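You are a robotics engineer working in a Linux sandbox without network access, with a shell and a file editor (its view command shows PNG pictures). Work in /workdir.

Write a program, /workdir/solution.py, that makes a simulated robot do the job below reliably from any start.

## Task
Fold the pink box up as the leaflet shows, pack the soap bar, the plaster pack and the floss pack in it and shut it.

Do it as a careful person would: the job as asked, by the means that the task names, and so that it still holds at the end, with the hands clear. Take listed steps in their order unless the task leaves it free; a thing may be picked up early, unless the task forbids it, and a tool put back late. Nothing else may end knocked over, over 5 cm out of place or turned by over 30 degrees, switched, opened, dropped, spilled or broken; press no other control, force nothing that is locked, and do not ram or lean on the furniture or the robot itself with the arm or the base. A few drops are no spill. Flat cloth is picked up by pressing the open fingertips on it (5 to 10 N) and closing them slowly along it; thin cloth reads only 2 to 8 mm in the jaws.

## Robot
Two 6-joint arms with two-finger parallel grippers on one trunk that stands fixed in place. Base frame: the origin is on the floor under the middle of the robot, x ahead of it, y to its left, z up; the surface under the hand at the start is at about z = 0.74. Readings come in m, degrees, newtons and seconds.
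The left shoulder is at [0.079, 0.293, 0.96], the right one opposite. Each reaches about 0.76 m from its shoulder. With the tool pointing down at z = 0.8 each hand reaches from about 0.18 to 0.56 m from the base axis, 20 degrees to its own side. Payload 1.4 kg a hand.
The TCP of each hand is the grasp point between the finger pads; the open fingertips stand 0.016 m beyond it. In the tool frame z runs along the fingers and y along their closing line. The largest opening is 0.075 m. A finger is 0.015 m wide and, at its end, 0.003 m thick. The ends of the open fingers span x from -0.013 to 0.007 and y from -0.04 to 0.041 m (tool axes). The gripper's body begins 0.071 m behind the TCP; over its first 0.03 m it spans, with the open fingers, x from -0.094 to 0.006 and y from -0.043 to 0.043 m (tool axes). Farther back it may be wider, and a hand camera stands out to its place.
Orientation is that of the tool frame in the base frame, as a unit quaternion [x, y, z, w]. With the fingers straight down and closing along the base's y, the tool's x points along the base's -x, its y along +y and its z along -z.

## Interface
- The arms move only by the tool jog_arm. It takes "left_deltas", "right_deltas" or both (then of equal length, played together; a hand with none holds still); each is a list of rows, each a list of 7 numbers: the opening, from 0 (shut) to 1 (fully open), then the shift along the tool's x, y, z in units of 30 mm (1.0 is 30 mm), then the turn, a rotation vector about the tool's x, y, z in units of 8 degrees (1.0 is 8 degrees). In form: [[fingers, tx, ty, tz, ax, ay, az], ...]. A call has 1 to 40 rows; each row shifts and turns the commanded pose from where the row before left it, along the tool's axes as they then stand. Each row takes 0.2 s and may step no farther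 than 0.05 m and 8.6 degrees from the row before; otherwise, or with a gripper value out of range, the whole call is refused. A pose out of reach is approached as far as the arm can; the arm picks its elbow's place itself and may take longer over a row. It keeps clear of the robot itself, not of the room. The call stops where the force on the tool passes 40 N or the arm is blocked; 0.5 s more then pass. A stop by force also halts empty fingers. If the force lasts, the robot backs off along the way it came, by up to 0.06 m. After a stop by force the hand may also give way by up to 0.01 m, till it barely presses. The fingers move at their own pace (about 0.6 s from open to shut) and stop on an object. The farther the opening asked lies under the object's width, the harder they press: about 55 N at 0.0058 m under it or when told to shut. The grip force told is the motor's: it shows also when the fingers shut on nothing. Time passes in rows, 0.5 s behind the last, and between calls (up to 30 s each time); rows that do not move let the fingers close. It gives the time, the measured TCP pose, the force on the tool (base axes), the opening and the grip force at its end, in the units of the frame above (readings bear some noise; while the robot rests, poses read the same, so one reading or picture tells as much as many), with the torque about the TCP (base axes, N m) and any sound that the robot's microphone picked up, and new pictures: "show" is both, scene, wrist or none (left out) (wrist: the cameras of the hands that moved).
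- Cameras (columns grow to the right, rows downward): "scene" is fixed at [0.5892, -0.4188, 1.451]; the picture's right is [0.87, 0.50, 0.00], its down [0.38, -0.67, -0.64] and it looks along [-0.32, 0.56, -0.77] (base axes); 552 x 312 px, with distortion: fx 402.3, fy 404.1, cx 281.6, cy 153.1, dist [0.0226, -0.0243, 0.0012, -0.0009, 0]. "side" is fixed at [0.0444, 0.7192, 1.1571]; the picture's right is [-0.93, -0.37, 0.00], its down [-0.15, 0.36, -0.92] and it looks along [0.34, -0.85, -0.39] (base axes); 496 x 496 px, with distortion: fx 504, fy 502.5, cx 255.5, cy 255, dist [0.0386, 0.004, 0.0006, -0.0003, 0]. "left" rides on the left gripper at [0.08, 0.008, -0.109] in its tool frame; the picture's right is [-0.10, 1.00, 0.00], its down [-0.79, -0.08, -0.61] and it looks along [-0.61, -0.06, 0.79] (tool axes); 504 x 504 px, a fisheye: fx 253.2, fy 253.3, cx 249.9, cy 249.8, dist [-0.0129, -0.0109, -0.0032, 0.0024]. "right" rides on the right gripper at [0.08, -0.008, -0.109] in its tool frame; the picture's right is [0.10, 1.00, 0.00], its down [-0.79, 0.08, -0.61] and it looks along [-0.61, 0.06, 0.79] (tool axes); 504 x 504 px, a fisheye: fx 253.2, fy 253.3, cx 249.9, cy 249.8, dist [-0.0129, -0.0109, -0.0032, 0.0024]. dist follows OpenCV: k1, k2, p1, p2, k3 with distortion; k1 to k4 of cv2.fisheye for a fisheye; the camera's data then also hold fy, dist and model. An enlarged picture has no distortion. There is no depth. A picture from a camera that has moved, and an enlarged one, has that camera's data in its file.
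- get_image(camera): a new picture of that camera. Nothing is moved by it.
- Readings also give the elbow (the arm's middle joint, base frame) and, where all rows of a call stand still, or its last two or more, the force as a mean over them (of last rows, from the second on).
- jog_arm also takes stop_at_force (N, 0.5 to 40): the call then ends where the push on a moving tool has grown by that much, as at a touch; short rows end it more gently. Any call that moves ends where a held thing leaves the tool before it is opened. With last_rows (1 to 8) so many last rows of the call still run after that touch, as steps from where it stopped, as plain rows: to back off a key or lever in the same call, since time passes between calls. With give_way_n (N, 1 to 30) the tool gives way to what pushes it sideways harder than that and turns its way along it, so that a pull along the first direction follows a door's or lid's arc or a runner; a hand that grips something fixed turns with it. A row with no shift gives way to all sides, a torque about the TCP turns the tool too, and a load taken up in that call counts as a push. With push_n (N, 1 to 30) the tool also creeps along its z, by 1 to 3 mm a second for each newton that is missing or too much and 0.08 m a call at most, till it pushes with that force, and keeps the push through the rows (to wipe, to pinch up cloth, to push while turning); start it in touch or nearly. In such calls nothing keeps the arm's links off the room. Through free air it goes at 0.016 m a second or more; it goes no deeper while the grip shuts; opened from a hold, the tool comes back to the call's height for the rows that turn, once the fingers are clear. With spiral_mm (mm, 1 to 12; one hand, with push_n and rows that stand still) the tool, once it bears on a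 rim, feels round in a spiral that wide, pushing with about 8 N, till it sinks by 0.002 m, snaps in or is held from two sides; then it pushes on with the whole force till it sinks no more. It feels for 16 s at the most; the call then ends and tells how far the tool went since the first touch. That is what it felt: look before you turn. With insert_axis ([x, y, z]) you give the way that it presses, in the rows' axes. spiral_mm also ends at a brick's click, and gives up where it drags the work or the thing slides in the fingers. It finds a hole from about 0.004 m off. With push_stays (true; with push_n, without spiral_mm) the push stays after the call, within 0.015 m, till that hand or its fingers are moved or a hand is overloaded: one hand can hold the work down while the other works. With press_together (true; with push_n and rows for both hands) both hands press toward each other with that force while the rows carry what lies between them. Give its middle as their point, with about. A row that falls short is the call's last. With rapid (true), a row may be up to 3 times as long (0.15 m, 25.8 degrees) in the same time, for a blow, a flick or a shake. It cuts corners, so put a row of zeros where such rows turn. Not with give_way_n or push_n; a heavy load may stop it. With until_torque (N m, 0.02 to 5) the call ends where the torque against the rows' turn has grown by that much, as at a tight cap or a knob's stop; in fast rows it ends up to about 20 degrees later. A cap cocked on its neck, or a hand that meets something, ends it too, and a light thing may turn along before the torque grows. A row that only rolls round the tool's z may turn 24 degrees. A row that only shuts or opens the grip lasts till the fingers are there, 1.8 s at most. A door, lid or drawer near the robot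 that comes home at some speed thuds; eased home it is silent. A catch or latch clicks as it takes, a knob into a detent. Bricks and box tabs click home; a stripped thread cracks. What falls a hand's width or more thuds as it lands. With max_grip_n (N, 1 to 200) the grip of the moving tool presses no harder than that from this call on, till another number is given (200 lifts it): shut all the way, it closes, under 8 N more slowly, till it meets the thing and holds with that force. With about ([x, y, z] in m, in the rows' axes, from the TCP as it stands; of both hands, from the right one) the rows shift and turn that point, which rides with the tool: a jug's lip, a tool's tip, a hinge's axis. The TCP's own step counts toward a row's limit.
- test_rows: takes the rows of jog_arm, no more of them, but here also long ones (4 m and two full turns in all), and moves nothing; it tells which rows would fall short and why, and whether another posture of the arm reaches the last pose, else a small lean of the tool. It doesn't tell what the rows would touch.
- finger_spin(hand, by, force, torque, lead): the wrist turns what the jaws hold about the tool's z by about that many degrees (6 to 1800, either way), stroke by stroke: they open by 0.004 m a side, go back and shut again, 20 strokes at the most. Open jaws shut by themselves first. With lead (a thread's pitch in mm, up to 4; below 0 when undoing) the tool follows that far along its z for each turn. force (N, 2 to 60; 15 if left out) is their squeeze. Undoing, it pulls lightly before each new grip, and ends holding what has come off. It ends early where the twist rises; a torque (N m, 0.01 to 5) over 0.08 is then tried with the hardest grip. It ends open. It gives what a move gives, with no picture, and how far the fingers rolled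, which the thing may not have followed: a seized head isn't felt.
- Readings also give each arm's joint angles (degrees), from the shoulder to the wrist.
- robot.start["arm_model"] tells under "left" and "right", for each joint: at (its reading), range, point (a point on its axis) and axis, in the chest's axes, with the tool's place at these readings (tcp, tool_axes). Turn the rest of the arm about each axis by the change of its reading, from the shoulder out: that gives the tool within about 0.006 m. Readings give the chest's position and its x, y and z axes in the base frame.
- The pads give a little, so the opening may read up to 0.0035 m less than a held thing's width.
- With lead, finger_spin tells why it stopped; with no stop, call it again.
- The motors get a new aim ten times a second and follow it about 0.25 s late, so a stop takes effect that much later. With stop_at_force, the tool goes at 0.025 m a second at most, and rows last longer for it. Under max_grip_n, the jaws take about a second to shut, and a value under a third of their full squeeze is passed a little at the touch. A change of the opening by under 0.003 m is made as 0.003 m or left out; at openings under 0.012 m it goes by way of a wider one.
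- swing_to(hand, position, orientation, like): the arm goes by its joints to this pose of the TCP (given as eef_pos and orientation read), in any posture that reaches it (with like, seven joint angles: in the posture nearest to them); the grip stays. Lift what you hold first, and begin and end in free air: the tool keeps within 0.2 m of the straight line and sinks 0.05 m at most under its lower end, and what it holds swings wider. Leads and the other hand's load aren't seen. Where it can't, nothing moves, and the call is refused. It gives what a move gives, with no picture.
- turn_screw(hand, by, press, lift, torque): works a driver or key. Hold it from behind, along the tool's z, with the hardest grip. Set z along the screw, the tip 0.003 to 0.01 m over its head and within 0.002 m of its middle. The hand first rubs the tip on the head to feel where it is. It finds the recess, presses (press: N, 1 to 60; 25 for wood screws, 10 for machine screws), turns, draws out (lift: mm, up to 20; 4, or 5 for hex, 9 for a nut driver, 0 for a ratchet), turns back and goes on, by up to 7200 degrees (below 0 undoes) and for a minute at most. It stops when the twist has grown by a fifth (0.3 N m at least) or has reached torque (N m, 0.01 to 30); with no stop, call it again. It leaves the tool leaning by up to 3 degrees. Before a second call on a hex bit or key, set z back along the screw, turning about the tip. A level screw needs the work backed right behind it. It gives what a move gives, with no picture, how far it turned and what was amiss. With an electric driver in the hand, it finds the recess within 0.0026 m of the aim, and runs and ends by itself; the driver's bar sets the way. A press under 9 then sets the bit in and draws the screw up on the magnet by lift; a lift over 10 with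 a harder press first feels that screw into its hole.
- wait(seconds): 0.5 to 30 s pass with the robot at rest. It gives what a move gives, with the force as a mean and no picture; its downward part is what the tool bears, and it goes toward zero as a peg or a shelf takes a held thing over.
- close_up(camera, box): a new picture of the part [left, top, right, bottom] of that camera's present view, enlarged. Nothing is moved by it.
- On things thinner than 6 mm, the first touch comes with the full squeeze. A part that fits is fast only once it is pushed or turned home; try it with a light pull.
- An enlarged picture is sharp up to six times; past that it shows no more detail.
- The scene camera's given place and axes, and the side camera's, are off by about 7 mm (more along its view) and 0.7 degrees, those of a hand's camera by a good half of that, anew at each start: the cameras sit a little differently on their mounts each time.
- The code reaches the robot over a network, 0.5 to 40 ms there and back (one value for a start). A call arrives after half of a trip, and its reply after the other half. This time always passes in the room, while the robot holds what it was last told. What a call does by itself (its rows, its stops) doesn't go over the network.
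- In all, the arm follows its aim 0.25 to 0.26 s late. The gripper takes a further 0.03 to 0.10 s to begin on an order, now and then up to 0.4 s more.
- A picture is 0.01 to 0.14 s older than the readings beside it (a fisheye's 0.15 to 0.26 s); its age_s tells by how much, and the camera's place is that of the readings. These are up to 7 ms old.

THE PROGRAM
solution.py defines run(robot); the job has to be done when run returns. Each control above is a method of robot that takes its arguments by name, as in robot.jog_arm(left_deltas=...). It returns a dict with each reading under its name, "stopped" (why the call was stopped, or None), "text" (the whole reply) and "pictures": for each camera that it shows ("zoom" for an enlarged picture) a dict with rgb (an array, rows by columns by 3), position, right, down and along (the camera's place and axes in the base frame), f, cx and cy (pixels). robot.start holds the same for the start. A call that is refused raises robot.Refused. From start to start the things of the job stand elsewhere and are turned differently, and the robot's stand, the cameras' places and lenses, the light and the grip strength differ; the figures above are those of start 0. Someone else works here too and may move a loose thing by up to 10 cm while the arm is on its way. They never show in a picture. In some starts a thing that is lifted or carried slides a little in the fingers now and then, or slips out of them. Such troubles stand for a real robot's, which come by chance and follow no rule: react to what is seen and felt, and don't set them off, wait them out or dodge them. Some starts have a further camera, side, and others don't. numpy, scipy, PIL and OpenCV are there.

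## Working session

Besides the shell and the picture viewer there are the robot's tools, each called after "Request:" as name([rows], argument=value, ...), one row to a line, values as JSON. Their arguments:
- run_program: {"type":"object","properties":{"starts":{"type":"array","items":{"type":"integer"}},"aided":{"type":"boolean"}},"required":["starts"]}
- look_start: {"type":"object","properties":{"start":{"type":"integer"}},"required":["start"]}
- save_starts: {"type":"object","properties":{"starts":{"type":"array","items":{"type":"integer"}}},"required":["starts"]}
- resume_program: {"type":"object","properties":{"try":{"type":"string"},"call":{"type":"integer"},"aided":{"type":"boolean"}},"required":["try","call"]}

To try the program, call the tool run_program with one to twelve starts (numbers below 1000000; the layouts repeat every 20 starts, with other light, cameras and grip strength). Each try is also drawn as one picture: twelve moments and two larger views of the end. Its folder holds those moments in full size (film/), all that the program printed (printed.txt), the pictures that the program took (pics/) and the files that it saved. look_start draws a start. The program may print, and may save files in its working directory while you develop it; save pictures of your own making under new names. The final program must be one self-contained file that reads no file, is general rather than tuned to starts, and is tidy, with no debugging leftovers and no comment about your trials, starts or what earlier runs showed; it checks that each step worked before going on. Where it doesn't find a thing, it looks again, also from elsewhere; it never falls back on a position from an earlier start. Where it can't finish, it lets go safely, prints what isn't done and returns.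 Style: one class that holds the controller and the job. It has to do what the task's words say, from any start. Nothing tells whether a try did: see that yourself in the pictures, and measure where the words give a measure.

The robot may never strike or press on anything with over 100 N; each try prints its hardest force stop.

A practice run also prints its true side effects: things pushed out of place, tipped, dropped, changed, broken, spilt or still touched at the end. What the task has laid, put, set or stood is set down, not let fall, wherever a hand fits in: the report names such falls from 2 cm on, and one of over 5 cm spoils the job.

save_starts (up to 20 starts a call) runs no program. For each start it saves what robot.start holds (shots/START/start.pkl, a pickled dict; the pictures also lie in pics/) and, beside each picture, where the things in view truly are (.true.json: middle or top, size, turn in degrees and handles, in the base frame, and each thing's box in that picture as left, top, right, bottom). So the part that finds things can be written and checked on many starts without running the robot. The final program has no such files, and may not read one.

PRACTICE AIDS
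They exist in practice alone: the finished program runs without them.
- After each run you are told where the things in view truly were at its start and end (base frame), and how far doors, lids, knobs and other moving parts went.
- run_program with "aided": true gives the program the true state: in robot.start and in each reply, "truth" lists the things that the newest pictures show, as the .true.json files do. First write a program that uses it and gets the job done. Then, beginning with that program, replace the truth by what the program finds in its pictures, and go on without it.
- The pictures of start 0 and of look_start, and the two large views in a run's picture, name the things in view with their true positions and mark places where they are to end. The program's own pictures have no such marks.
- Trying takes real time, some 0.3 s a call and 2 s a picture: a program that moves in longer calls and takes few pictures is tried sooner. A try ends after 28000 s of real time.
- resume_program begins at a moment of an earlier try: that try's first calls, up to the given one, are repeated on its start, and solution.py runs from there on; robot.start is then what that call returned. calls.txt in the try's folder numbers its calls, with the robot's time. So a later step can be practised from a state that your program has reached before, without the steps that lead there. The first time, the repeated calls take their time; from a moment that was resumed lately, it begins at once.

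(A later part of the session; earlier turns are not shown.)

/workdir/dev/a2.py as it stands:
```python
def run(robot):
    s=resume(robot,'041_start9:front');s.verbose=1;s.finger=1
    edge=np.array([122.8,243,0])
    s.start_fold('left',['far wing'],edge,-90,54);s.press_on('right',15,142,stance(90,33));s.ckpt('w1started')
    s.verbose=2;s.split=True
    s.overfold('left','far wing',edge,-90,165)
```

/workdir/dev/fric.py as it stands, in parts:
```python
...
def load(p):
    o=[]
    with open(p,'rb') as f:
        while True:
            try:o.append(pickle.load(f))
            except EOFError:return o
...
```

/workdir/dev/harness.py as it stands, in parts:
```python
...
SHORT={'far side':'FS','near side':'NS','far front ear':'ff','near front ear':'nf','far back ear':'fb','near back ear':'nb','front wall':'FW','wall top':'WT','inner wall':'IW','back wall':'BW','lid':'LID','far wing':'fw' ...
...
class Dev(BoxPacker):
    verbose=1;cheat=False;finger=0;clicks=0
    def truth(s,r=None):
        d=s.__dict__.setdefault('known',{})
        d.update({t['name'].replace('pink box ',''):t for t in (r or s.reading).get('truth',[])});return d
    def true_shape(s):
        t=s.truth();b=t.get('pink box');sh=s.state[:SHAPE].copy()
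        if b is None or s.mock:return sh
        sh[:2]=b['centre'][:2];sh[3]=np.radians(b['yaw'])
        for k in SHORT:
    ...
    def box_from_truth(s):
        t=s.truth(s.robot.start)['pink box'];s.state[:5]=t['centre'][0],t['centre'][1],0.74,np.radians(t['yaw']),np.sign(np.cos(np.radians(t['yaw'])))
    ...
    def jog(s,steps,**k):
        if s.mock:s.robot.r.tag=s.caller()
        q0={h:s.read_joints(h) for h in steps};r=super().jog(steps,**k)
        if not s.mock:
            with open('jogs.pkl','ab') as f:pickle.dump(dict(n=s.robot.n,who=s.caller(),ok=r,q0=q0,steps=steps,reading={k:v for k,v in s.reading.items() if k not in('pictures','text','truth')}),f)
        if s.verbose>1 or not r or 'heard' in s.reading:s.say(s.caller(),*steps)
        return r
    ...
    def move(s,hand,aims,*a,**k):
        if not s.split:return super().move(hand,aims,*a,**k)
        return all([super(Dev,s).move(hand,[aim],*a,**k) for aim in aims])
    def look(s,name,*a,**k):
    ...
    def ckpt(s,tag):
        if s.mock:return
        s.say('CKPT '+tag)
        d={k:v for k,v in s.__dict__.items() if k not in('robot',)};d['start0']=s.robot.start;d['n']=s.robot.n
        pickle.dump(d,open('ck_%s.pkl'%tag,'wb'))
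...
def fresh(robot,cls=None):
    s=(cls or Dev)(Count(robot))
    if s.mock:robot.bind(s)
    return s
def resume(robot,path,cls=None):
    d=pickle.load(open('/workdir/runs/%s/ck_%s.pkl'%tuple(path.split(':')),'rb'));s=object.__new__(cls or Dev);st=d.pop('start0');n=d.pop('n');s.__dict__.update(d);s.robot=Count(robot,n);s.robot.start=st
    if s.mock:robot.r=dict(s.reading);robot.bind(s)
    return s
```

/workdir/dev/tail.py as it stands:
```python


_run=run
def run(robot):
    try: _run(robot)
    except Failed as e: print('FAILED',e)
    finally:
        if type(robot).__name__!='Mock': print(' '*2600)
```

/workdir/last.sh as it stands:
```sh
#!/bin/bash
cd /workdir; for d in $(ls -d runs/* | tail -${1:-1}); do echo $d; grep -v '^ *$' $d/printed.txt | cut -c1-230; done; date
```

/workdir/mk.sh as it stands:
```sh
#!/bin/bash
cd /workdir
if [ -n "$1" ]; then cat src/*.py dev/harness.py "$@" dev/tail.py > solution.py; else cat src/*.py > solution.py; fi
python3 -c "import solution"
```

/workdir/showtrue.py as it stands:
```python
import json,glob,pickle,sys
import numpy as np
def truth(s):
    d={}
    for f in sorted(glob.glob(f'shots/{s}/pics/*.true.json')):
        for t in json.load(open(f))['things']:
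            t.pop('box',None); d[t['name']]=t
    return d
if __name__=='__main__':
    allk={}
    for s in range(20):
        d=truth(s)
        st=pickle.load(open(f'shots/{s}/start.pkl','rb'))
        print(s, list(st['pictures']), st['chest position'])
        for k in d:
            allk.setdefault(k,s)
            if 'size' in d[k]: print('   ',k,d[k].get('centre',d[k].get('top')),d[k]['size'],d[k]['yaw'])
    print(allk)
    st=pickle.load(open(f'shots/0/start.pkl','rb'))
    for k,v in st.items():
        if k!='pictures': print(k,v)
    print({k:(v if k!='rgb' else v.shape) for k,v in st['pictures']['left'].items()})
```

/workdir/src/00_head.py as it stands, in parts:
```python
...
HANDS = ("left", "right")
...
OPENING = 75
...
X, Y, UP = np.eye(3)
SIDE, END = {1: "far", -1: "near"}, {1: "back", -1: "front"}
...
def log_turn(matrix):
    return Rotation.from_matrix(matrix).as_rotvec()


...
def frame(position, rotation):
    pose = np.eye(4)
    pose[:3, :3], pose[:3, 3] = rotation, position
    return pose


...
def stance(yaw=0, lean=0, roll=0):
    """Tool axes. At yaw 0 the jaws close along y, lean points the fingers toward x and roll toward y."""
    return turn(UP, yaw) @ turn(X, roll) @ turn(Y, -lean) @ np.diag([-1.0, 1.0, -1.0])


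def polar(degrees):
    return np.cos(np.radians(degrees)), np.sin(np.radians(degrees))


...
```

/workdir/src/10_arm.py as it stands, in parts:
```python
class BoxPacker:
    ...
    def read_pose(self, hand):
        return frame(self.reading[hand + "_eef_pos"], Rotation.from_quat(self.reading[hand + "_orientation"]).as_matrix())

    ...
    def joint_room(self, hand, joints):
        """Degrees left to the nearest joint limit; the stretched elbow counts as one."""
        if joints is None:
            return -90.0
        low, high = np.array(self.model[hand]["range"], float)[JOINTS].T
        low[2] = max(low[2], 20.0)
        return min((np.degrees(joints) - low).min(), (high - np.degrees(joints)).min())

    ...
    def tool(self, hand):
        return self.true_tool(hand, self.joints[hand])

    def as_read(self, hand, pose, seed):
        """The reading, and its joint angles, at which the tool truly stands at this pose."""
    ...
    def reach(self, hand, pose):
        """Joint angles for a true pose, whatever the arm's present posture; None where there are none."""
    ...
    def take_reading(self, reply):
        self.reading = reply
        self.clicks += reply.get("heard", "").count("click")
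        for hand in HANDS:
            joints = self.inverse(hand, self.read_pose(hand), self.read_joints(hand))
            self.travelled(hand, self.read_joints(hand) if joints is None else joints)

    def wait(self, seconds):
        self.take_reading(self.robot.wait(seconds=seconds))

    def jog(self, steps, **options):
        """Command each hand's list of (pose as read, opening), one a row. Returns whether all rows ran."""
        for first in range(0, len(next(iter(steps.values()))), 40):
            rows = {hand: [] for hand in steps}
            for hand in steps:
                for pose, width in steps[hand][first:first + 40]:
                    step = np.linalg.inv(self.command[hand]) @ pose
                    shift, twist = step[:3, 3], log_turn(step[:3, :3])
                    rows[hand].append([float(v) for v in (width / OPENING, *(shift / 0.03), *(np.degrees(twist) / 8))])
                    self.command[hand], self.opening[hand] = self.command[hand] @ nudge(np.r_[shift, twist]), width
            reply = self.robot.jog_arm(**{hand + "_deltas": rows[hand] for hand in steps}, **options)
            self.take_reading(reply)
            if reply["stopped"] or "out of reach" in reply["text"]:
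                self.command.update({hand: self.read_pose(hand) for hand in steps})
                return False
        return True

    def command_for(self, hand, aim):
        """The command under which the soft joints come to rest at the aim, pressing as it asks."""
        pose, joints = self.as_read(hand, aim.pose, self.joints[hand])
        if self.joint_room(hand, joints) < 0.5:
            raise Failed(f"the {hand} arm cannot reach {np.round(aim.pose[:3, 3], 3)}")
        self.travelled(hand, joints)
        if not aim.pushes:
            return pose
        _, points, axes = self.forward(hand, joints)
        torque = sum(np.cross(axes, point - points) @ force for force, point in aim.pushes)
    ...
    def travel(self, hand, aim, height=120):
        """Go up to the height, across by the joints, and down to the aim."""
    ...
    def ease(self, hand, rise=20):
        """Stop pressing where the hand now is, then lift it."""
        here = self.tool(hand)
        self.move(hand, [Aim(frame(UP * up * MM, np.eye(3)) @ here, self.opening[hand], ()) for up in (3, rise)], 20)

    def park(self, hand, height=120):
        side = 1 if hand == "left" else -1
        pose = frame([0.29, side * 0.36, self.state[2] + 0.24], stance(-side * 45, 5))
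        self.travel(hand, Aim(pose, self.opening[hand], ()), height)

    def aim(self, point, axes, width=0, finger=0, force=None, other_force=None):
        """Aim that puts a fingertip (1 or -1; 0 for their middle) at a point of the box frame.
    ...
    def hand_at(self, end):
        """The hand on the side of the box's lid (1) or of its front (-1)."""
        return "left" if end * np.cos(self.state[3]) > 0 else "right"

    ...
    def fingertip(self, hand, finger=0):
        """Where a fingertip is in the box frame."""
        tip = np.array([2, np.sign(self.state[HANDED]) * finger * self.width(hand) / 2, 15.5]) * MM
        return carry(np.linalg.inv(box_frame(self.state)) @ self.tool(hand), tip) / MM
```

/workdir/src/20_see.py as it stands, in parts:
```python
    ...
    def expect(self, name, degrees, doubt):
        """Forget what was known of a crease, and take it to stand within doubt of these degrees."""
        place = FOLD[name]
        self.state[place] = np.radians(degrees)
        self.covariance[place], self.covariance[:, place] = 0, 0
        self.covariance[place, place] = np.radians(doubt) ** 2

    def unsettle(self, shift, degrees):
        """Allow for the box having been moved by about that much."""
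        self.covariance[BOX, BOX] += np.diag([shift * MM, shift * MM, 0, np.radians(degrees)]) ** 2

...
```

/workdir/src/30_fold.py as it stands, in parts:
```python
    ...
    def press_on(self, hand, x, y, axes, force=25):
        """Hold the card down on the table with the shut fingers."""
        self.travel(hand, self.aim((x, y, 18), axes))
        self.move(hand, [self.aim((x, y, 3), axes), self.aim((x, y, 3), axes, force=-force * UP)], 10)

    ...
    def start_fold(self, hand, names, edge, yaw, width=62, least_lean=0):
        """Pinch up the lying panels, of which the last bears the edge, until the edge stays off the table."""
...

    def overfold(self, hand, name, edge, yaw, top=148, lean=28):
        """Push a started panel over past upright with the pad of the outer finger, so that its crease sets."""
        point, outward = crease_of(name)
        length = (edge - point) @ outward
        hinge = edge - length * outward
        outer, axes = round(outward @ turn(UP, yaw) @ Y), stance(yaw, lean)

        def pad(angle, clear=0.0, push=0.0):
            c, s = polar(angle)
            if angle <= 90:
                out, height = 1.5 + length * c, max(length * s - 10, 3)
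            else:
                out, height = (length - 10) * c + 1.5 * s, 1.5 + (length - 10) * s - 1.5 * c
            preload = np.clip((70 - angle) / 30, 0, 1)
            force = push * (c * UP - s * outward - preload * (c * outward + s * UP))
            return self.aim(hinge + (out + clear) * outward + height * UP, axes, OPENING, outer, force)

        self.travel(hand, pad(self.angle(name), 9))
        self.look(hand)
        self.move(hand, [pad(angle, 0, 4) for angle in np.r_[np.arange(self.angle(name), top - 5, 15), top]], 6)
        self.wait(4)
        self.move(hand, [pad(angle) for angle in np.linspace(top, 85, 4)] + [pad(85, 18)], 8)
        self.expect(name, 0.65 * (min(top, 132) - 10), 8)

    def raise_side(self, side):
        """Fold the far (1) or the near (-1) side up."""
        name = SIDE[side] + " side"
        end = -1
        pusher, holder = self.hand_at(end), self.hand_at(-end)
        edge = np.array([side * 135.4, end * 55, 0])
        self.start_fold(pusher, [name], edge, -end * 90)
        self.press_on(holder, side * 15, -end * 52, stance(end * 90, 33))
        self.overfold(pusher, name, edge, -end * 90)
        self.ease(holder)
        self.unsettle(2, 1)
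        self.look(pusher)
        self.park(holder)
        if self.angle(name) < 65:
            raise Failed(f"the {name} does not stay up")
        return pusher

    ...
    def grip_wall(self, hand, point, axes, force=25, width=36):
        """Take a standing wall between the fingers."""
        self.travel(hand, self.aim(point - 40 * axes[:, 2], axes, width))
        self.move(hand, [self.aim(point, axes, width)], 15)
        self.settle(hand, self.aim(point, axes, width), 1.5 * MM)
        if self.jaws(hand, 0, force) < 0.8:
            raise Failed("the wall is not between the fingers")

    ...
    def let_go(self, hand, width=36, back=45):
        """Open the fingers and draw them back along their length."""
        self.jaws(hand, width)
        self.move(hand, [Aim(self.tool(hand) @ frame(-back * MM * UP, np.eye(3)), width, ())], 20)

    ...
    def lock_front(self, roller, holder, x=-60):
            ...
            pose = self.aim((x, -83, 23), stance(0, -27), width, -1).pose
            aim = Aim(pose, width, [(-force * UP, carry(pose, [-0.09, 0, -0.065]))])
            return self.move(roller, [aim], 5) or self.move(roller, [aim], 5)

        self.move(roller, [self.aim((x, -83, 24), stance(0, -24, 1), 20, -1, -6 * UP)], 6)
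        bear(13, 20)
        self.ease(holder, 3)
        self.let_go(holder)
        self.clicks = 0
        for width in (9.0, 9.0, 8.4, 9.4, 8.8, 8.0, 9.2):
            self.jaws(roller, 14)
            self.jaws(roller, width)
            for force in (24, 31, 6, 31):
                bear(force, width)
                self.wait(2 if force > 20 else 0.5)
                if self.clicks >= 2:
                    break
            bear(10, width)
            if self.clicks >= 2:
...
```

```bash
cd /workdir && python3 - <<'E'
import pickle,numpy as np
from scipy.spatial.transform import Rotation as R
np.set_printoptions(precision=1,suppress=True,linewidth=200)
f=open('runs/042_start9/jogs.pkl','rb')
while True:
    try:d=pickle.load(f)
    except EOFError:break
    r=d['reading']
    if 251<=d['n']<=267:
        c=d['steps']['left'][-1][0];m=R.from_quat(r['left_orientation']).as_matrix()
        print(d['n'],c[:3,3]*1000,(c[:3,3]-r['left_eef_pos'])*1000,np.degrees(R.from_matrix(c[:3,:3]@m.T).as_rotvec()),r['left_force'],r['left_wrist_torque'],r['left_joint angles'])
E
```

```text
251 [406.1 209.1 755. ] [-35.1   1.   -7.1] [-0.1  7.8  0.7] [4.5, 0.5, -0.2] [-0.02, -0.04, 0.06] [7.2, 39.1, 0.0, 104.8, 32.3, 60.7, -83.1]
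252 [392.1 210.7 759.9] [-46.2   2.3  -7.6] [ 0.6 10.7  0.8] [6.5, -0.4, 0.0] [-0.04, -0.03, -0.01] [7.2, 37.5, 0.0, 106.2, 32.0, 60.7, -83.1]
253 [387.1 211.5 767. ] [-47.2   2.7  -6.7] [ 0.9 10.6  0.8] [7.4, -0.7, -0.3] [-0.01, -0.02, 0.0] [7.2, 35.7, 0.0, 107.6, 32.1, 60.6, -83.2]
254 [390.2 210.9 775.5] [-39.2   2.   -4.2] [0.3 8.9 0.9] [6.1, 0.4, -1.5] [-0.01, 0.02, -0.03] [7.5, 33.5, 0.0, 109.8, 31.2, 61.0, -83.4]
255 [381.7 211.1 779.8] [-38.3   1.9  -5.6] [0.6 8.7 0.9] [4.9, -1.0, -0.5] [0.01, -0.07, 0.0] [7.5, 30.9, 0.0, 112.5, 30.8, 60.7, -83.1]
256 [366.7 212.4 780.3] [-39.9   3.   -8.8] [0.9 9.2 0.8] [3.5, -0.4, 1.1] [0.01, -0.11, 0.04] [7.7, 28.6, 0.0, 115.4, 30.7, 60.6, -82.8]
257 [356.6 213.6 777.8] [-44.4   4.1 -11.1] [ 1.2 10.2  1. ] [4.5, -0.7, 1.9] [-0.07, -0.14, 0.02] [7.8, 27.3, 0.0, 117.7, 29.2, 60.7, -82.8]
258 [349.7 214.7 773.6] [-50.1   5.3 -13.8] [ 1.4 11.2  0.9] [5.6, 0.5, 2.4] [-0.06, -0.19, 0.03] [8.0, 26.5, 0.0, 119.5, 26.8, 61.0, -82.5]
259 [346.6 215.4 768.2] [-52.2   5.9 -15.6] [ 1.6 11.8  1. ] [4.5, -0.5, 2.5] [-0.06, -0.2, 0.02] [8.1, 26.0, 0.0, 121.5, 23.9, 61.2, -82.6]
260 [347.6 215.7 762. ] [-51.7   6.2 -17.2] [ 1.6 11.5  1.2] [4.0, 0.7, 4.7] [-0.01, -0.2, 0.02] [8.2, 26.2, 0.0, 122.9, 21.2, 61.3, -82.7]
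261 [352.  215.7 756.1] [-47.6   6.6 -16.7] [ 1.5 10.5  0.9] [3.1, 1.1, 3.4] [-0.05, -0.19, 0.05] [8.3, 26.9, 0.0, 123.8, 18.9, 61.7, -82.4]
263 [376.2 210.8 766.1] [-24.9   0.9  -7.1] [0.1 5.7 0.4] [2.8, 0.5, 0.5] [0.0, -0.01, 0.02] [8.2, 26.8, 0.0, 124.1, 18.4, 61.6, -82.8]
264 [383.9 210.8 778.4] [-17.7   0.1  -0.5] [-0.2  4.2  0.4] [2.3, -0.5, -2.4] [0.0, 0.06, 0.03] [8.1, 26.7, 0.0, 122.0, 22.1, 61.6, -82.9]
265 [396.2 210.7 786.1] [-10.5  -1.2  -1.8] [-0.3  2.7  0.3] [0.7, -1.1, -1.4] [0.03, 0.04, 0.0] [7.8, 27.0, 0.0, 118.5, 26.9, 61.6, -83.1]
266 [411.4 210.7 786.1] [-5.5  0.2 -1.4] [-0.3  1.6  0.4] [-1.0, 0.2, 0.3] [0.03, -0.02, 0.0] [7.7, 29.5, 0.0, 114.3, 29.6, 61.5, -83.3]
267 [429.7 210.5 786.2] [-0.3  0.4 -1.4] [-0.5  0.5  0.3] [-1.3, 0.6, -0.1] [0.02, -0.01, 0.01] [7.5, 32.4, 0.0, 109.2, 32.9, 61.5, -83.4]
```

View /workdir/runs/042_start9/film.png

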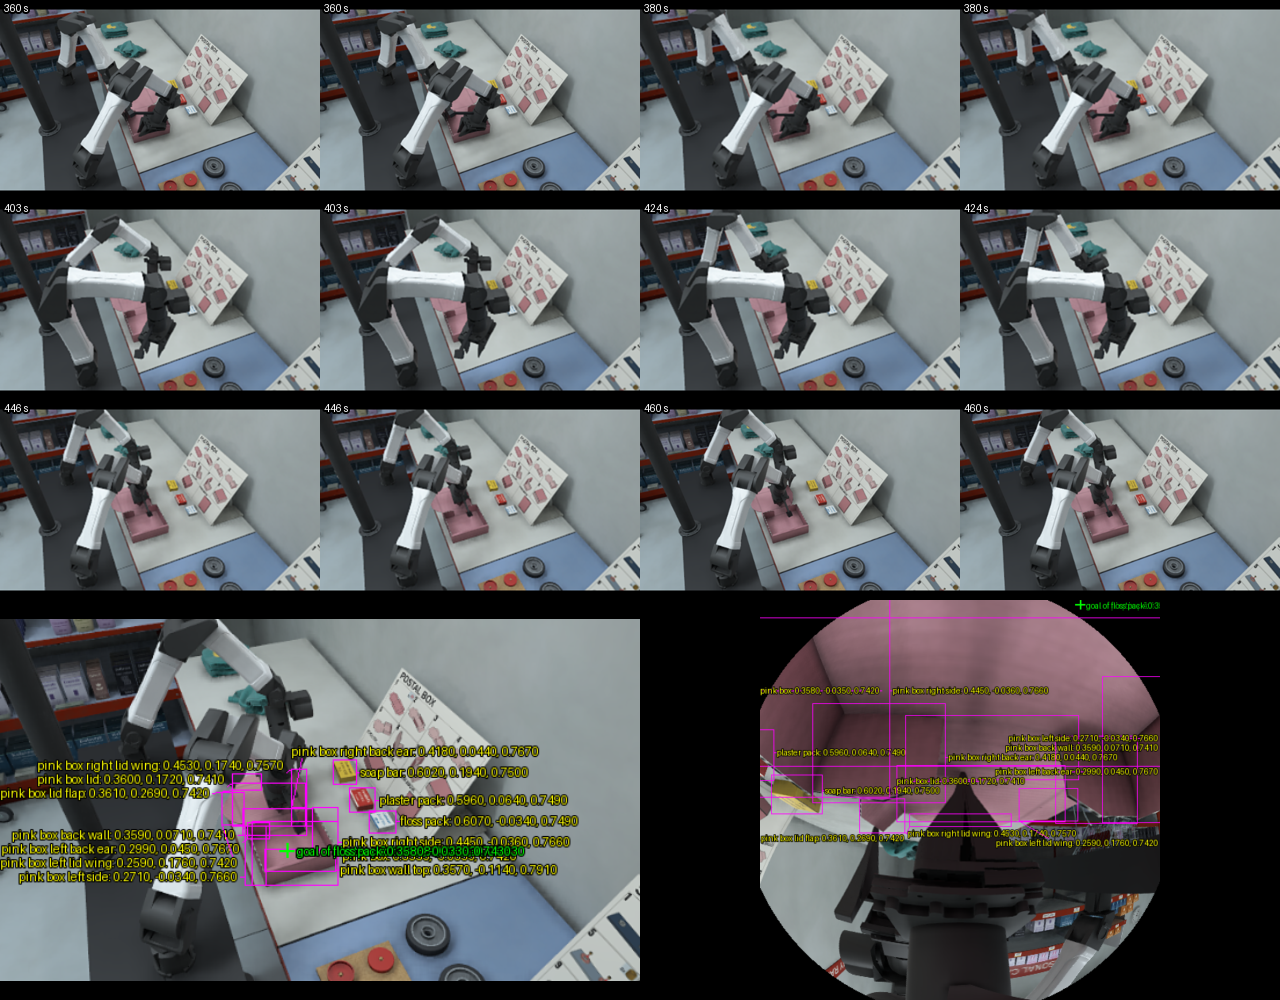

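```bash
cd /workdir && python3 - <<'E'
p='src/30_fold.py';s=open(p).read()
old=s[s.index('        def pad(angle, clear=0.0, push=0.0):'):s.index('    def raise_side')]
new='''        def place(angle):
            c, s = polar(angle)
            if angle <= 90:
                return hinge + (1.5 + length * c) * outward + max(length * s - 9, 3) * UP
            return hinge + ((length - 9) * c + 1.5 * s) * outward + (1.5 + (length - 9) * s - 1.5 * c) * UP

        def pad(angle, clear=0.0, push=0.0):
            c, s = polar(angle)
            preload = np.clip((70 - angle) / 30, 0, 1)
            force = push * (c * UP - s * outward - preload * (c * outward + s * UP))
            return self.aim(place(angle) + clear * outward, axes, OPENING, outer, force)

        self.travel(hand, pad(self.angle(name), 9))
        self.look(hand)
        self.move(hand, [pad(angle, 0, 4) for angle in np.linspace(self.angle(name), 70, 4)], 6)
        push = 4.0
        for angle in np.r_[np.arange(80, top, 10), top, top]:
            self.move(hand, [pad(angle, 0, push)], 8)
            c, s = polar(angle)
            lag = (place(angle) - self.fingertip(hand, outer)) @ (c * UP - s * outward)
            push = np.clip(push + 0.12 * lag, 2, 12)
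        self.wait(4)
        self.move(hand, [pad(angle) for angle in np.linspace(top, 85, 4)] + [pad(85, 18)], 8)
        self.expect(name, 0.65 * (min(top, 132) - 10), 8)

'''
s=s.replace(old,new);open(p,'w').write(s)
E
./mk.sh dev/a2.py
```

```text
(no output)
```

Request:
resume_program(try="041_start9", call=229, aided=true)

```text
start 9: the program ran to its end; ended at 459 s after 40 calls; force stops 0; side effects: postbox lid is still touched; picture: runs/043_start9/film.png
truly, at the start (base frame, m): pink box middle [0.413, -0.05, 0.741], turned 0.0 degrees; soap bar middle [0.602, 0.194, 0.75], turned -98.0 degrees; pink box inside top [0.413, -0.048, 0.743], turned 0.0 degrees; plaster pack middle [0.596, 0.064, 0.749], turned -96.0 degrees; floss pack middle [0.607, -0.034, 0.749], turned -93.0 degrees; pink box left lid wing middle [0.312, 0.16, 0.741], turned to 0.0 degrees (shut 90.0, open 0.0); pink box left side middle [0.302, -0.05, 0.741], turned to 0.0 degrees (shut 90.0, open 0.0); pink box lid middle [0.413, 0.157, 0.741], turned to 0.0 degrees (shut 90.0, open 0.0); pink box left front ear middle [0.302, -0.158, 0.741], turned to -0.0 degrees (shut 90.0, open 0.0); pink box lid flap middle [0.412, 0.254, 0.741], turned to 0.0 degrees (shut 90.0, open 0.0); pink box front wall middle [0.413, -0.156, 0.741], turned to -0.0 degrees (shut 90.0, open 0.0); pink box back wall middle [0.413, 0.056, 0.741], turned to -0.0 degrees (shut 90.0, open 0.0); pink box left back ear middle [0.302, 0.056, 0.741], turned to 0.0 degrees (shut 90.0, open 0.0); pink box wall top middle [0.413, -0.184, 0.741], turned to -0.0 degrees (shut 90.0, open 0.0); pink box inner wall middle [0.413, -0.212, 0.741], turned to 0.0 degrees (shut 90.0, open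 0.0); pink box right lid wing middle [0.513, 0.161, 0.741], turned to 0.0 degrees (shut 90.0, open 0.0)
truly, at the end (base frame, m): pink box middle [0.362, -0.035, 0.742], turned 0.0 degrees; soap bar middle [0.602, 0.194, 0.75], turned -98.0 degrees; pink box inside top [0.362, -0.033, 0.743], turned 0.0 degrees; plaster pack middle [0.596, 0.064, 0.749], turned -96.0 degrees; floss pack middle [0.607, -0.034, 0.749], turned -93.0 degrees; pink box back wall middle [0.362, 0.071, 0.741], turned to -0.1 degrees (shut 90.0, open 0.0); pink box right lid wing middle [0.442, 0.175, 0.76], turned to 99.3 degrees (shut 90.0, open 0.0); pink box right back ear middle [0.422, 0.044, 0.767], turned to 87.5 degrees (shut 90.0, open 0.0); pink box lid middle [0.363, 0.172, 0.741], turned to 0.1 degrees (shut 90.0, open 0.0); pink box lid flap middle [0.364, 0.269, 0.742], turned to 0.1 degrees (shut 90.0, open 0.0); pink box left back ear middle [0.303, 0.044, 0.767], turned to 88.1 degrees (shut 90.0, open 0.0); pink box left lid wing middle [0.262, 0.176, 0.742], turned to 0.1 degrees (shut 90.0, open 0.0); pink box right side middle [0.449, -0.036, 0.766], turned to 88.7 degrees (shut 90.0, open 0.0); pink box left side middle [0.275, -0.035, 0.766], turned to 88.7 degrees (shut 90.0, open 0.0); pink box inner wall middle [0.361, -0.11, 0.768], turned to 100.0 degrees (shut 90.0, open 0.0); pink box wall top middle [0.361, -0.114, 0.791], turned to 79.1 degrees (shut 90.0, open 0.0)
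truly, parts that move: pink box left lid wing turns from 90 (shut) to 0 (open) degrees: 0 at the start, 0 to 0.1 on the way, 0.1 at the end; pink box left side turns from 90 (shut) to 0 (open) degrees: 0 at the start, 0 to 88.8 on the way, 88.7 at the end; pink box lid turns from 90 (shut) to 0 (open) degrees: 0 at the start, 0 to 0.1 on the way, 0.1 at the end; pink box left front ear turns from 90 (shut) to 0 (open) degrees: -0 at the start, -0 to 89.6 on the way, 89.6 at the end; pink box lid flap turns from 90 (shut) to 0 (open) degrees: 0 at the start, 0 to 0.1 on the way, 0.1 at the end; pink box front wall turns from 90 (shut) to 0 (open) degrees: -0 at the start, -0 to 89.5 on the way, 89.5 at the end; pink box back wall turns from 90 (shut) to 0 (open) degrees: -0 at the start, -0.1 to -0 on the way, -0.1 at the end; pink box left back ear turns from 90 (shut) to 0 (open) degrees: 0 at the start, 0 to 88.1 on the way, 88.1 at the end
```

```bash
cd /workdir && ./last.sh | sed 's/FS89 NS89 ff90 nf90 fb88 nb88 FW90 WT[0-9]* IW[0-9]*//'
```

```text
runs/043_start9
   look #231 left pinch_lift: err[0.8 6.9 0. ] 1.0 hand[-0.  -0.6  3.3]
416.6 #236 pinch_lift: L[111.1 242.1  30.4] w33.4 g0 F[0 0 0] box(363 -34 -1.0 t0)  fw16 stopped in row 12 (left hand): the arm was blocked (hand on something outside); the commanded po
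   look #242 left start_fold: err[0.1 6.7 0. ] 0.4 hand[ 2.1 -0.5  1.2]
432.4 #244 CKPT w1started: box(362 -35 0.0 t0)  fw16
433.3 #245 overfold: L[112.9 239.9  88.6] w74.5 g0 F[-2 -1  0] box(362 -35 0.0 t0)  fw16
434.0 #246 overfold: L[125.2 241.4  91.3] w74.5 g0 F[0 0 0] box(362 -35 0.0 t0)  fw16
435.2 #247 overfold: L[124.2 241.5   2.2] w74.3 g0 F[-3  1 10] box(362 -35 0.0 t0)  fw16
   look #248 left overfold: err[0.3 6.5 0. ] 0.5 hand[ 0.3 -0.4  1.1]
437.6 #249 overfold: L[116.7 239.1   3.7] w74.7 g2 F[5 1 2] box(362 -35 0.0 t0)  fw16
438.9 #250 overfold: L[114.4 239.4   9.5] w75.0 g2 F[5 0 2] box(362 -35 0.0 t0)  fw25
439.9 #251 overfold: L[110.  239.4  17.7] w75.0 g2 F[ 7  0 -1] box(362 -35 0.0 t0)  fw38
440.8 #252 overfold: L[103.5 239.7  25.2] w75.0 g2 F[7 0 0] box(362 -35 0.0 t0)  fw53
441.7 #253 overfold: L[ 95.4 239.2  29.6] w75.0 g3 F[6 1 2] box(362 -35 0.0 t0)  fw65
442.7 #254 overfold: L[ 82.2 239.5  30.1] w75.0 g2 F[ 4 -1  3] box(362 -35 0.0 t0)  fw85
443.4 #255 overfold: L[ 77.4 239.8  29.7] w75.0 g2 F[6 0 2] box(362 -35 0.0 t0)  fw92
444.1 #256 overfold: L[ 75.9 240.   29.7] w75.0 g3 F[6 0 4] box(362 -35 0.0 t0)  fw94
445.1 #257 overfold: L[ 68.1 239.8  27.7] w75.0 g2 F[5 0 4] box(362 -35 0.0 t0)  fw112
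445.8 #258 overfold: L[ 60.5 239.7  23.4] w75.0 g2 F[5 0 2] box(362 -35 0.0 t0)  fw131
446.5 #259 overfold: L[ 56.5 240.2  19.1] w75.0 g1 F[2 0 4] box(362 -35 0.0 t0)  fw146
447.2 #260 overfold: L[ 54.4 240.1  15.7] w74.7 g1 F[ 2 -1  4] box(362 -35 0.0 t0)  fw154
448.0 #261 overfold: L[ 53.2 239.9  12.9] w74.7 g1 F[3 0 3] box(362 -35 0.0 t0)  fw162
448.7 #262 overfold: L[ 52.4 240.   10.4] w74.7 g1 F[1 0 4] box(362 -35 0.0 t0)  fw167
449.4 #263 overfold: L[ 52.6 240.2  10.5] w74.7 g1 F[2 1 5] box(362 -35 0.0 t0)  fw167
455.1 #265 overfold: L[ 53.4 239.9  10.1] w74.5 g0 F[-1  1  2] box(362 -35 0.0 t0)  fw170
456.0 #266 overfold: L[ 58.1 240.6  19.8] w74.5 g0 F[1 0 2] box(362 -35 0.0 t0)  fw147
456.9 #267 overfold: L[ 69.3 240.7  27.7] w74.5 g1 F[0 0 0] box(362 -35 0.0 t0)  fw117
457.9 #268 overfold: L[ 78.4 240.6  24.1] w74.5 g0 F[-2 -2  1] box(362 -35 0.0 t0)  fw101
459.0 #269 overfold: L[ 96.1 240.1  23.2] w74.5 g0 F[-2  0  1] box(362 -35 0.0 t0)  fw99
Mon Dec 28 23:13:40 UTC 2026
```

```bash
cd /workdir
cat > dev/m.py <<'E'
def run(robot):
    s=fresh(robot);s.box_from_truth();s.state[[0,1,3]]=.365,-.035,0
    flap=64
    for lean in (-20,0,15,30):
        o=[]
        for angle in range(0,100,10):
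            c, s_ = polar(angle); cf, sf = polar(angle + flap)
            a=s.aim((0,81.6+202*c+17*cf,1.5+202*s_+17*sf),stance(0,lean,angle+flap-90))
            o.append(s.joint_room('left',s.reach('left',a.pose)))
        print('lift',lean,np.array(o))
    for lean in (-20,0,15,30):
        print('push',lean,np.array([s.joint_room('left',s.reach('left',s.aim((0,y,z),stance(0,lean,r),60,1).pose)) for y,z,r in ((270,25,-58),(200,25,-58),(120,35,-58),(84,45,-58),(84,45,-70),(80,53,-30),(80,53,0))]))
    for lean in (-20,0,15,30):
        print('B',lean,np.array([s.joint_room('right',s.reach('right',s.aim((0,y,z),stance(0,lean,r)).pose)) for y,z,r in ((-83,50,40),(-95,100,55),(-65,60,55),(-65,60,70),(-60,55,0))]))
E
./mk.sh dev/m.py && python3 mock.py - 9
```

```text
start 9
lift -20 [ 24.2  20.8  15.    6.7 -90.  -90.  -90.  -90.  -90.  -90. ]
lift 0 [ 53.7  48.   40.3  30.8  19.2   5.1 -90.  -90.  -90.  -90. ]
lift 15 [ 44.5  45.9  50.5  48.7  36.4  22.1   5.  -90.  -90.  -90. ]
lift 30 [ 27.1  28.7  33.8  41.8  52.4  40.1  23.3   3.3 -90.  -90. ]
push -20 [  6.1  18.   29.2  28.2  17.5  27.8 -90. ]
push 0 [31.9 30.  32.1 34.1 22.5 60.9 32.3]
push 15 [28.9 32.3 37.3 38.8 32.6 54.6 50.7]
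push 30 [28.2 22.4 23.3 25.8  6.5 40.6 65.2]
B -20 [28.7 16.4 27.4 15.6 12.4]
B 0 [48.8 33.2 33.8 18.5 39.3]
B 15 [41.2 37.1 37.8 25.8 58.1]
B 30 [25.1 22.6 22.3  6.9 49.1]
  mock time 0
```

```bash
cd /workdir && python3 - <<'E'
p='src/30_fold.py';s=open(p).read()
s=s.replace("def overfold(self, hand, name, edge, yaw, top=148, lean=28):","def overfold(self, hand, name, edge, yaw, top, lean=28):")
s=s.replace("self.overfold(pusher, name, edge, -end * 90)","self.overfold(pusher, name, edge, -end * 90, 137)")
s=s.replace('''        self.move(hand, [pad(angle) for angle in np.linspace(top, 85, 4)] + [pad(85, 18)], 8)
        self.expect(name, 0.65 * (min(top, 132) - 10), 8)
''','''        rest = 0.65 * (top - 10)
        self.move(hand, [pad(angle) for angle in np.linspace(top, rest, 4)] + [pad(rest, 16)], 8)
        self.expect(name, rest, 6)
''')
open(p,'w').write(s)
p='src/10_arm.py';s=open(p).read()
s=s.replace('''                self.command.update({hand: self.read_pose(hand) for hand in steps})
                return False
        return True
''','''                self.command.update({hand: self.read_pose(hand) for hand in steps})
                self.adrift |= set(steps)
                return False
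        return True

    def swing(self, hand, pose):
        """Go by the joints to a true pose in free air; this also makes the commanded pose known again after a stop."""
        pose, joints = self.as_read(hand, pose, self.reach(hand, pose))
        self.take_reading(self.robot.swing_to(hand=hand, position=pose[:3, 3].tolist(), like=np.insert(np.degrees(joints), 2, 0).tolist(),
                                              orientation=Rotation.from_matrix(pose[:3, :3]).as_quat().tolist()))
        self.command[hand] = pose
        self.adrift.discard(hand)
''')
open(p,'w').write(s)
p='src/00_head.py';s=open(p).read()
s=s.replace('''        self.clicks = 0
''','''        self.clicks = 0
        self.adrift = set()
''')
open(p,'w').write(s)
p='dev/harness.py';s=open(p).read()
s=s.replace("finger=0;clicks=0","finger=0;clicks=0;adrift=set()")
open(p,'w').write(s)
E
cat > src/40_lid.py <<'E'

    def crease_on_lid(self, name, edge, yaw, hold, top, lean):
        """Fold a wing or the flap up from the lying lid, which the other hand holds down at a point."""
        pusher, holder = self.hand_at(1), self.hand_at(-1)
        self.start_fold(pusher, [name], edge, yaw, 54)
        self.press_on(holder, *hold, stance(90, 33))
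        self.overfold(pusher, name, edge, yaw, top, lean)
        self.ease(holder)
        self.unsettle(2, 1)
        self.look(pusher)
        self.park(holder)

    def fold_wing(self, side):
        self.crease_on_lid(SIDE[side] + " wing", np.array([side * 122.8, 243, 0]), -90, (side * 15, 142), 147, 28)

    def fold_flap(self):
        self.crease_on_lid("flap", np.array([45, 324, 0]), 0, (-55, 180), 107, 8)

    def lift_lid(self, hand, top=60):
        """Take the flap and swing the lid and the back wall up by it, so that a finger fits under them."""
        flap = self.angle("flap")

        def grip(angle, pull=0.0):
            (c, s), (cf, sf) = polar(angle), polar(angle + flap)
            return (0, 81.6 + 202 * c + 17 * cf, 1.5 + 202 * s + 17 * sf), stance(0, 20, angle + flap - 90), pull * np.array([0, c - s, s + c])

        def held(angle, pull):
            point, axes, force = grip(angle, pull)
            return self.aim(point, axes, force=force)

        self.grip_wall(hand, np.array(grip(0)[0]), grip(0)[1], 25, 30)
        self.move(hand, [held(angle, 1.5) for angle in np.linspace(5, top, 8)], 12)
        self.wait(4)
        self.move(hand, [held(angle, 0) for angle in np.linspace(top, 0.65 * (top - 10), 4)], 12)
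        self.let_go(hand, 30, 35)
        self.expect("back wall", 0.65 * (top - 10), 6)
        self.expect("lid", 2, 4)
E
cat > dev/m.py <<'E'
def run(robot):
    s=fresh(robot);s.box_from_truth();s.state[[0,1,3]]=.365,-.035,0
    for k in SHORT:
        if 'ear' in k or 'side' in k or k in('front wall','wall top','inner wall'):s.expect(k,90,1)
    s.folded=lambda *a:np.array([0,0,20])
    s.park('left');s.park('right');s.fold_flap();s.fold_wing(1);s.fold_wing(-1)
    s.press_on('right',0,10,stance(90,33),15);s.lift_lid('left')
E
./mk.sh dev/m.py && python3 mock.py 9
```

```text
start 9
  near: t=100 press_on: hands / leftroot1 11
  near: t=64 overfold: hands / rightroot-1 5
  near: t=118 crease_on_lid: hands / leftroot1 8
  near: t=80 park: hands / rightroot-1 22
  near: t=88 jaws: near wing / leftmid1 2
  mock time 146
```

```bash
cd /workdir && python3 - <<'E'
p='src/30_fold.py';s=open(p).read()
s=s.replace("return self.aim(place(angle) + clear * outward, axes, OPENING, outer, force)","return self.aim(place(angle) + clear * outward, axes, length + 14, outer, force)")
open(p,'w').write(s)
p='src/40_lid.py';s=open(p).read()
s=s.replace("np.array([side * 122.8, 243, 0]), -90, (side * 15, 142)","np.array([side * 122.8, 247, 0]), -90, (-side * 35, 142)").replace("(-55, 180), 107","(-55, 175), 107")
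open(p,'w').write(s)
E
./mk.sh dev/m.py && python3 mock.py 9
cat > dev/a2.py <<'E'
def run(robot):
    s=resume(robot,'041_start9:front');s.verbose=1;s.finger=1
    def dv(t):
        for h in HANDS:print(t,h,(s.command[h]-s.read_pose(h))[:3,3]*1000,np.degrees(log_turn(s.command[h][:3,:3]@s.read_pose(h)[:3,:3].T)))
    dv('before');s.swing('right',frame([0,0,0.01],np.eye(3))@s.tool('right'));dv('swung');s.jog({'right':[(s.command['right'],40)]*2});dv('still');s.park('right');dv('park')
    s.fold_flap();s.ckpt('flap');s.fold_wing(1);s.ckpt('wing1');s.fold_wing(-1);s.ckpt('wings');s.verbose=2;s.finger=0
    s.press_on('right',0,10,stance(90,33),15);s.lift_lid('left');s.ckpt('lifted')
E
./mk.sh dev/a2.py
```

```text
start 9
  near: t=22 press_on: hands / leftroot-1 15
  near: t=71 overfold: hands / leftroot-1 14
  near: t=119 crease_on_lid: hands / rightbody 14
  near: t=80 park: hands / leftmid-1 25
  near: t=89 jaws: near wing / leftmid1 2
  mock time 146
```

Request:
resume_program(try="041_start9", call=229, aided=true)

```text
start 9: the program ran to its end; ended at 654 s after 142 calls; force stops 3, the hardest at 44 N; side effects: none; picture: runs/044_start9/film.png
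truly, at the start (base frame, m): pink box middle [0.413, -0.05, 0.741], turned 0.0 degrees; soap bar middle [0.602, 0.194, 0.75], turned -98.0 degrees; pink box inside top [0.413, -0.048, 0.743], turned 0.0 degrees; plaster pack middle [0.596, 0.064, 0.749], turned -96.0 degrees; floss pack middle [0.607, -0.034, 0.749], turned -93.0 degrees; pink box left lid wing middle [0.312, 0.16, 0.741], turned to 0.0 degrees (shut 90.0, open 0.0); pink box left side middle [0.302, -0.05, 0.741], turned to 0.0 degrees (shut 90.0, open 0.0); pink box lid middle [0.413, 0.157, 0.741], turned to 0.0 degrees (shut 90.0, open 0.0); pink box left front ear middle [0.302, -0.158, 0.741], turned to -0.0 degrees (shut 90.0, open 0.0); pink box lid flap middle [0.412, 0.254, 0.741], turned to 0.0 degrees (shut 90.0, open 0.0); pink box front wall middle [0.413, -0.156, 0.741], turned to -0.0 degrees (shut 90.0, open 0.0); pink box back wall middle [0.413, 0.056, 0.741], turned to -0.0 degrees (shut 90.0, open 0.0); pink box left back ear middle [0.302, 0.056, 0.741], turned to 0.0 degrees (shut 90.0, open 0.0); pink box wall top middle [0.413, -0.184, 0.741], turned to -0.0 degrees (shut 90.0, open 0.0); pink box inner wall middle [0.413, -0.212, 0.741], turned to 0.0 degrees (shut 90.0, open 0.0); pink box right lid wing middle [0.513, 0.161, 0.741], turned to 0.0 degrees (shut 90.0, open 0.0)
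truly, at the end (base frame, m): pink box middle [0.345, -0.075, 0.741], turned -5.0 degrees; soap bar middle [0.602, 0.194, 0.75], turned -98.0 degrees; pink box inside top [0.345, -0.073, 0.743], turned -5.0 degrees; plaster pack middle [0.596, 0.064, 0.749], turned -96.0 degrees; floss pack middle [0.607, -0.034, 0.749], turned -93.0 degrees; pink box inner wall middle [0.338, -0.149, 0.768], turned to 100.0 degrees (shut 90.0, open 0.0); pink box front wall middle [0.337, -0.156, 0.766], turned to 89.5 degrees (shut 90.0, open 0.0); pink box wall top middle [0.337, -0.153, 0.791], turned to 79.0 degrees (shut 90.0, open 0.0); pink box left side middle [0.258, -0.067, 0.766], turned to 88.7 degrees (shut 90.0, open 0.0); pink box right side middle [0.431, -0.083, 0.766], turned to 88.7 degrees (shut 90.0, open 0.0); pink box lid flap middle [0.372, 0.21, 0.817], turned to 40.4 degrees (shut 90.0, open 0.0); pink box left back ear middle [0.293, 0.009, 0.767], turned to 88.1 degrees (shut 90.0, open 0.0); pink box right back ear middle [0.412, -0.002, 0.767], turned to 87.5 degrees (shut 90.0, open 0.0); pink box back wall middle [0.355, 0.03, 0.749], turned to 17.3 degrees (shut 90.0, open 0.0); pink box lid middle [0.364, 0.126, 0.778], turned to -0.7 degrees (shut 90.0, open 0.0); pink box left lid wing middle [0.282, 0.131, 0.797], turned to 89.6 degrees (shut 90.0, open 0.0)
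truly, parts that move: pink box left lid wing turns from 90 (shut) to 0 (open) degrees: 0 at the start, 0 to 153.7 on the way, 89.6 at the end; pink box left side turns from 90 (shut) to 0 (open) degrees: 0 at the start, 0 to 88.8 on the way, 88.7 at the end; pink box lid turns from 90 (shut) to 0 (open) degrees: 0 at the start, -0.7 to 13.6 on the way, -0.7 at the end; pink box left front ear turns from 90 (shut) to 0 (open) degrees: -0 at the start, -0 to 89.6 on the way, 89.6 at the end; pink box lid flap turns from 90 (shut) to 0 (open) degrees: 0 at the start, 0 to 72.7 on the way, 40.4 at the end; pink box front wall turns from 90 (shut) to 0 (open) degrees: -0 at the start, -0 to 89.5 on the way, 89.5 at the end; pink box back wall turns from 90 (shut) to 0 (open) degrees: -0 at the start, -0.1 to 47.1 on the way, 17.3 at the end; pink box left back ear turns from 90 (shut) to 0 (open) degrees: 0 at the start, 0 to 88.1 on the way, 88.1 at the end
```

```bash
cd /workdir && cat > l2.sh <<'E'
#!/bin/bash
cd /workdir; d=$(ls -d runs/* | tail -1); echo $d; grep -v '^ *$' $d/printed.txt | sed -E 's/FS8[89] NS8[89] ff(89|90) nf(89|90) //; s/FW(89|90) WT(79|8[0-9]) IW(9[0-9]|10[01]) ?//; s/fb88 nb88 ?//' | cut -c1-230; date
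E
chmod +x l2.sh; ./l2.sh
```

```text
runs/044_start9
before left [0.4 0.9 0.7] [-0.2  0.2 -0.1]
before right [-0.3 -0.6  0.2] [-0.1 -0.1  0.1]
swung left [0.5 0.8 0.8] [-0.3  0.1  0. ]
swung right [ 0.3 -0.6  1.3] [-0.1 -0.1 -0.1]
still left [0.5 0.8 0.8] [-0.3  0.1  0. ]
still right [ 0.5 -0.3  1.1] [-0.1 -0.1 -0.1]
park left [0.5 0.8 0.8] [-0.3  0.1  0. ]
park right [ 0.1 -0.6 -0.1] [-0.1 -0.1  0. ]
   look #234 left pinch_lift: err[0.7 6.6 0. ] 1.0 hand[ 1.4 -0.8  3.1]
   look #246 left start_fold: err[-0.1  8.3  0. ] 0.9 FL+2 hand[-0.1 -0.3 -0.3]
437.2 #248 press_on: R[-53.6 178.3   8.5] w0.0 g42 F[0 1 1] box(362 -33 -1.0 t0) FL17 stopped in row 19 (right hand): the arm was blocked (hand on something outside); the commanded pose is now the measured one
   look #250 left overfold: err[-0.3  7.4  0. ] 0.8 hand[ 0.1 -0.5  0.4]
   look #260 left crease_on_lid: err[22.5 15.   0. ] 5.5 FL+19 hand[-1.1  0.9 -0.5]
459.1 #261 CKPT flap: box(341 -46 -8.0 t0) FL40
   look #263 left pinch_lift: err[17.2 13.5  0. ] 4.6 FL-3 hand[-0.4  3.2 -0.2]
   look #276 left start_fold: err[5.3 7.4 0. ] 1.4 hand[1.9 1.  0.1]
   look #280 left overfold: err[3.5 5.6 0. ] 2.3 hand[-0.   0.3  0.6]
   look #294 left crease_on_lid: err[3.  9.3 0. ] 1.8 fw+3 hand[-0.5  0.1 -1.1]
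522.3 #295 CKPT wing1: box(343 -53 -5.0 t0) fw87 FL40
   look #297 left pinch_lift: err[1.8 9.1 0. ] 1.7 hand[ 0.5 -0.4  0.2]
531.0 #302 pinch_lift: L[-75.3 245.5   2.3] w54.7 g0 F[-1  1 24] box(343 -53 -5.0 t0) fw87 FL40 left hand out of reach, approached as far as the arm can: row 11 (row 11: the arm would meet the robot's body; short by 0.006 m and 1.
537.8 #304 pinch_lift: L[-84.4 256.3   4.7] w46.2 g0 F[0 1 3] box(344 -52 -6.0 t0) fw87 FL40 stopped in row 4 (left hand): the force on the tool passed its limit at 44 N (the readings are from after the stop); the commanded pose i
   look #310 left start_fold: err[1.4 8.7 0. ] 2.1 hand[-0.2 -0.2  0.1]
   look #312 left pinch_lift: err[0.8 8.6 0. ] 2.0 hand[-0.9  0.5 -0.2]
   look #324 left start_fold: err[0.7 8.4 0. ] 2.0 hand[ 0.3 -0.4  0.1]
   look #326 left pinch_lift: err[-0.3  8.2  0. ] 1.8 hand[-0.7  0.6 -0. ]
580.4 #332 jaws: L[-75.5 250.3   3.7] w51.1 g0 F[0 0 4] box(348 -64 -6.0 t0) fw87 nw13 FL40 stopped in row 1 (left hand): the force on the tool passed its limit at 41 N (the readings are from after the stop); the commanded pose is
   look #339 left start_fold: err[0.6 8.  0. ] 1.4 hand[-0.2 -0.5 -0. ]
   look #343 left overfold: err[-0.2  7.2  0. ] 1.4 hand[-0.1 -0.4  0. ]
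   look #357 left crease_on_lid: err[1.6 8.4 0. ] 1.3 hand[ 0.5  0.3 -0.4]
626.0 #358 CKPT wings: box(346 -67 -6.0 t0) fw87 nw90 FL40
628.8 #359 press_on: R[-1.6  0.5 18.4] w0.0 g41 F[0 0 1] box(346 -67 -6.0 t0) fw87 nw90 FL40
631.3 #360 press_on: R[-3.4 -3.   4.4] w0.0 g42 F[-1  1 19] box(346 -67 -6.0 t0) fw87 nw90 FL40
635.7 #361 grip_wall: L[-14.7 320.3  27.6] w30.4 g0 F[0 0 1] box(346 -67 -6.0 t0) fw87 nw90 FL40
636.8 #362 grip_wall: L[ -4.  299.7  14.7] w30.1 g0 F[-5 10 10] box(346 -67 -6.0 t0) fw87 nw90 FL40
637.6 #363 grip_wall: L[ -0.4 297.9  14.5] w30.1 g0 F[-4  8 10] box(346 -67 -6.0 t0) fw87 nw90 FL40
638.3 #364 grip_wall: L[  1.6 297.1  14.6] w30.1 g0 F[-4 11 11] box(346 -67 -6.0 t0) fw87 nw90 FL40
639.0 #365 grip_wall: L[  1.8 296.7  14.5] w29.9 g0 F[-5 11 12] box(346 -67 -6.0 t0) fw87 nw90 FL40
639.8 #366 jaws: L[  1.7 295.9  14.3] w25.8 g0 F[1 1 1] box(346 -66 -6.0 t0) fw87 nw90 FL40 stopped in row 1 (left hand): the force on the tool passed its limit at 40 N (the readings are from after the stop); the commanded pose is
645.0 #367 lift_lid: L[  3.  181.4 196.5] w2.3 g28 F[-1  2 -1] box(345 -71 -5.0 t0) BW47 LID14 fw87 nw90 FL40
652.6 #369 lift_lid: L[  4.  256.4 127.8] w2.3 g28 F[0 0 0] box(345 -74 -6.0 t0) BW28 LID3 fw87 nw90 FL42
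653.6 #370 jaws: L[  1.4 256.7 125.6] w30.4 g0 F[0 0 1] box(345 -75 -6.0 t0) BW24 LID2 fw87 nw90 FL42
654.5 #371 let_go: L[-13.  265.3 153.9] w30.4 g0 F[-1  0 -1] box(345 -75 -5.0 t0) BW17 fw87 nw90 FL40
654.5 #371 CKPT lifted: box(345 -75 -5.0 t0) BW17 fw87 nw90 FL40
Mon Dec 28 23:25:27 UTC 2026
```

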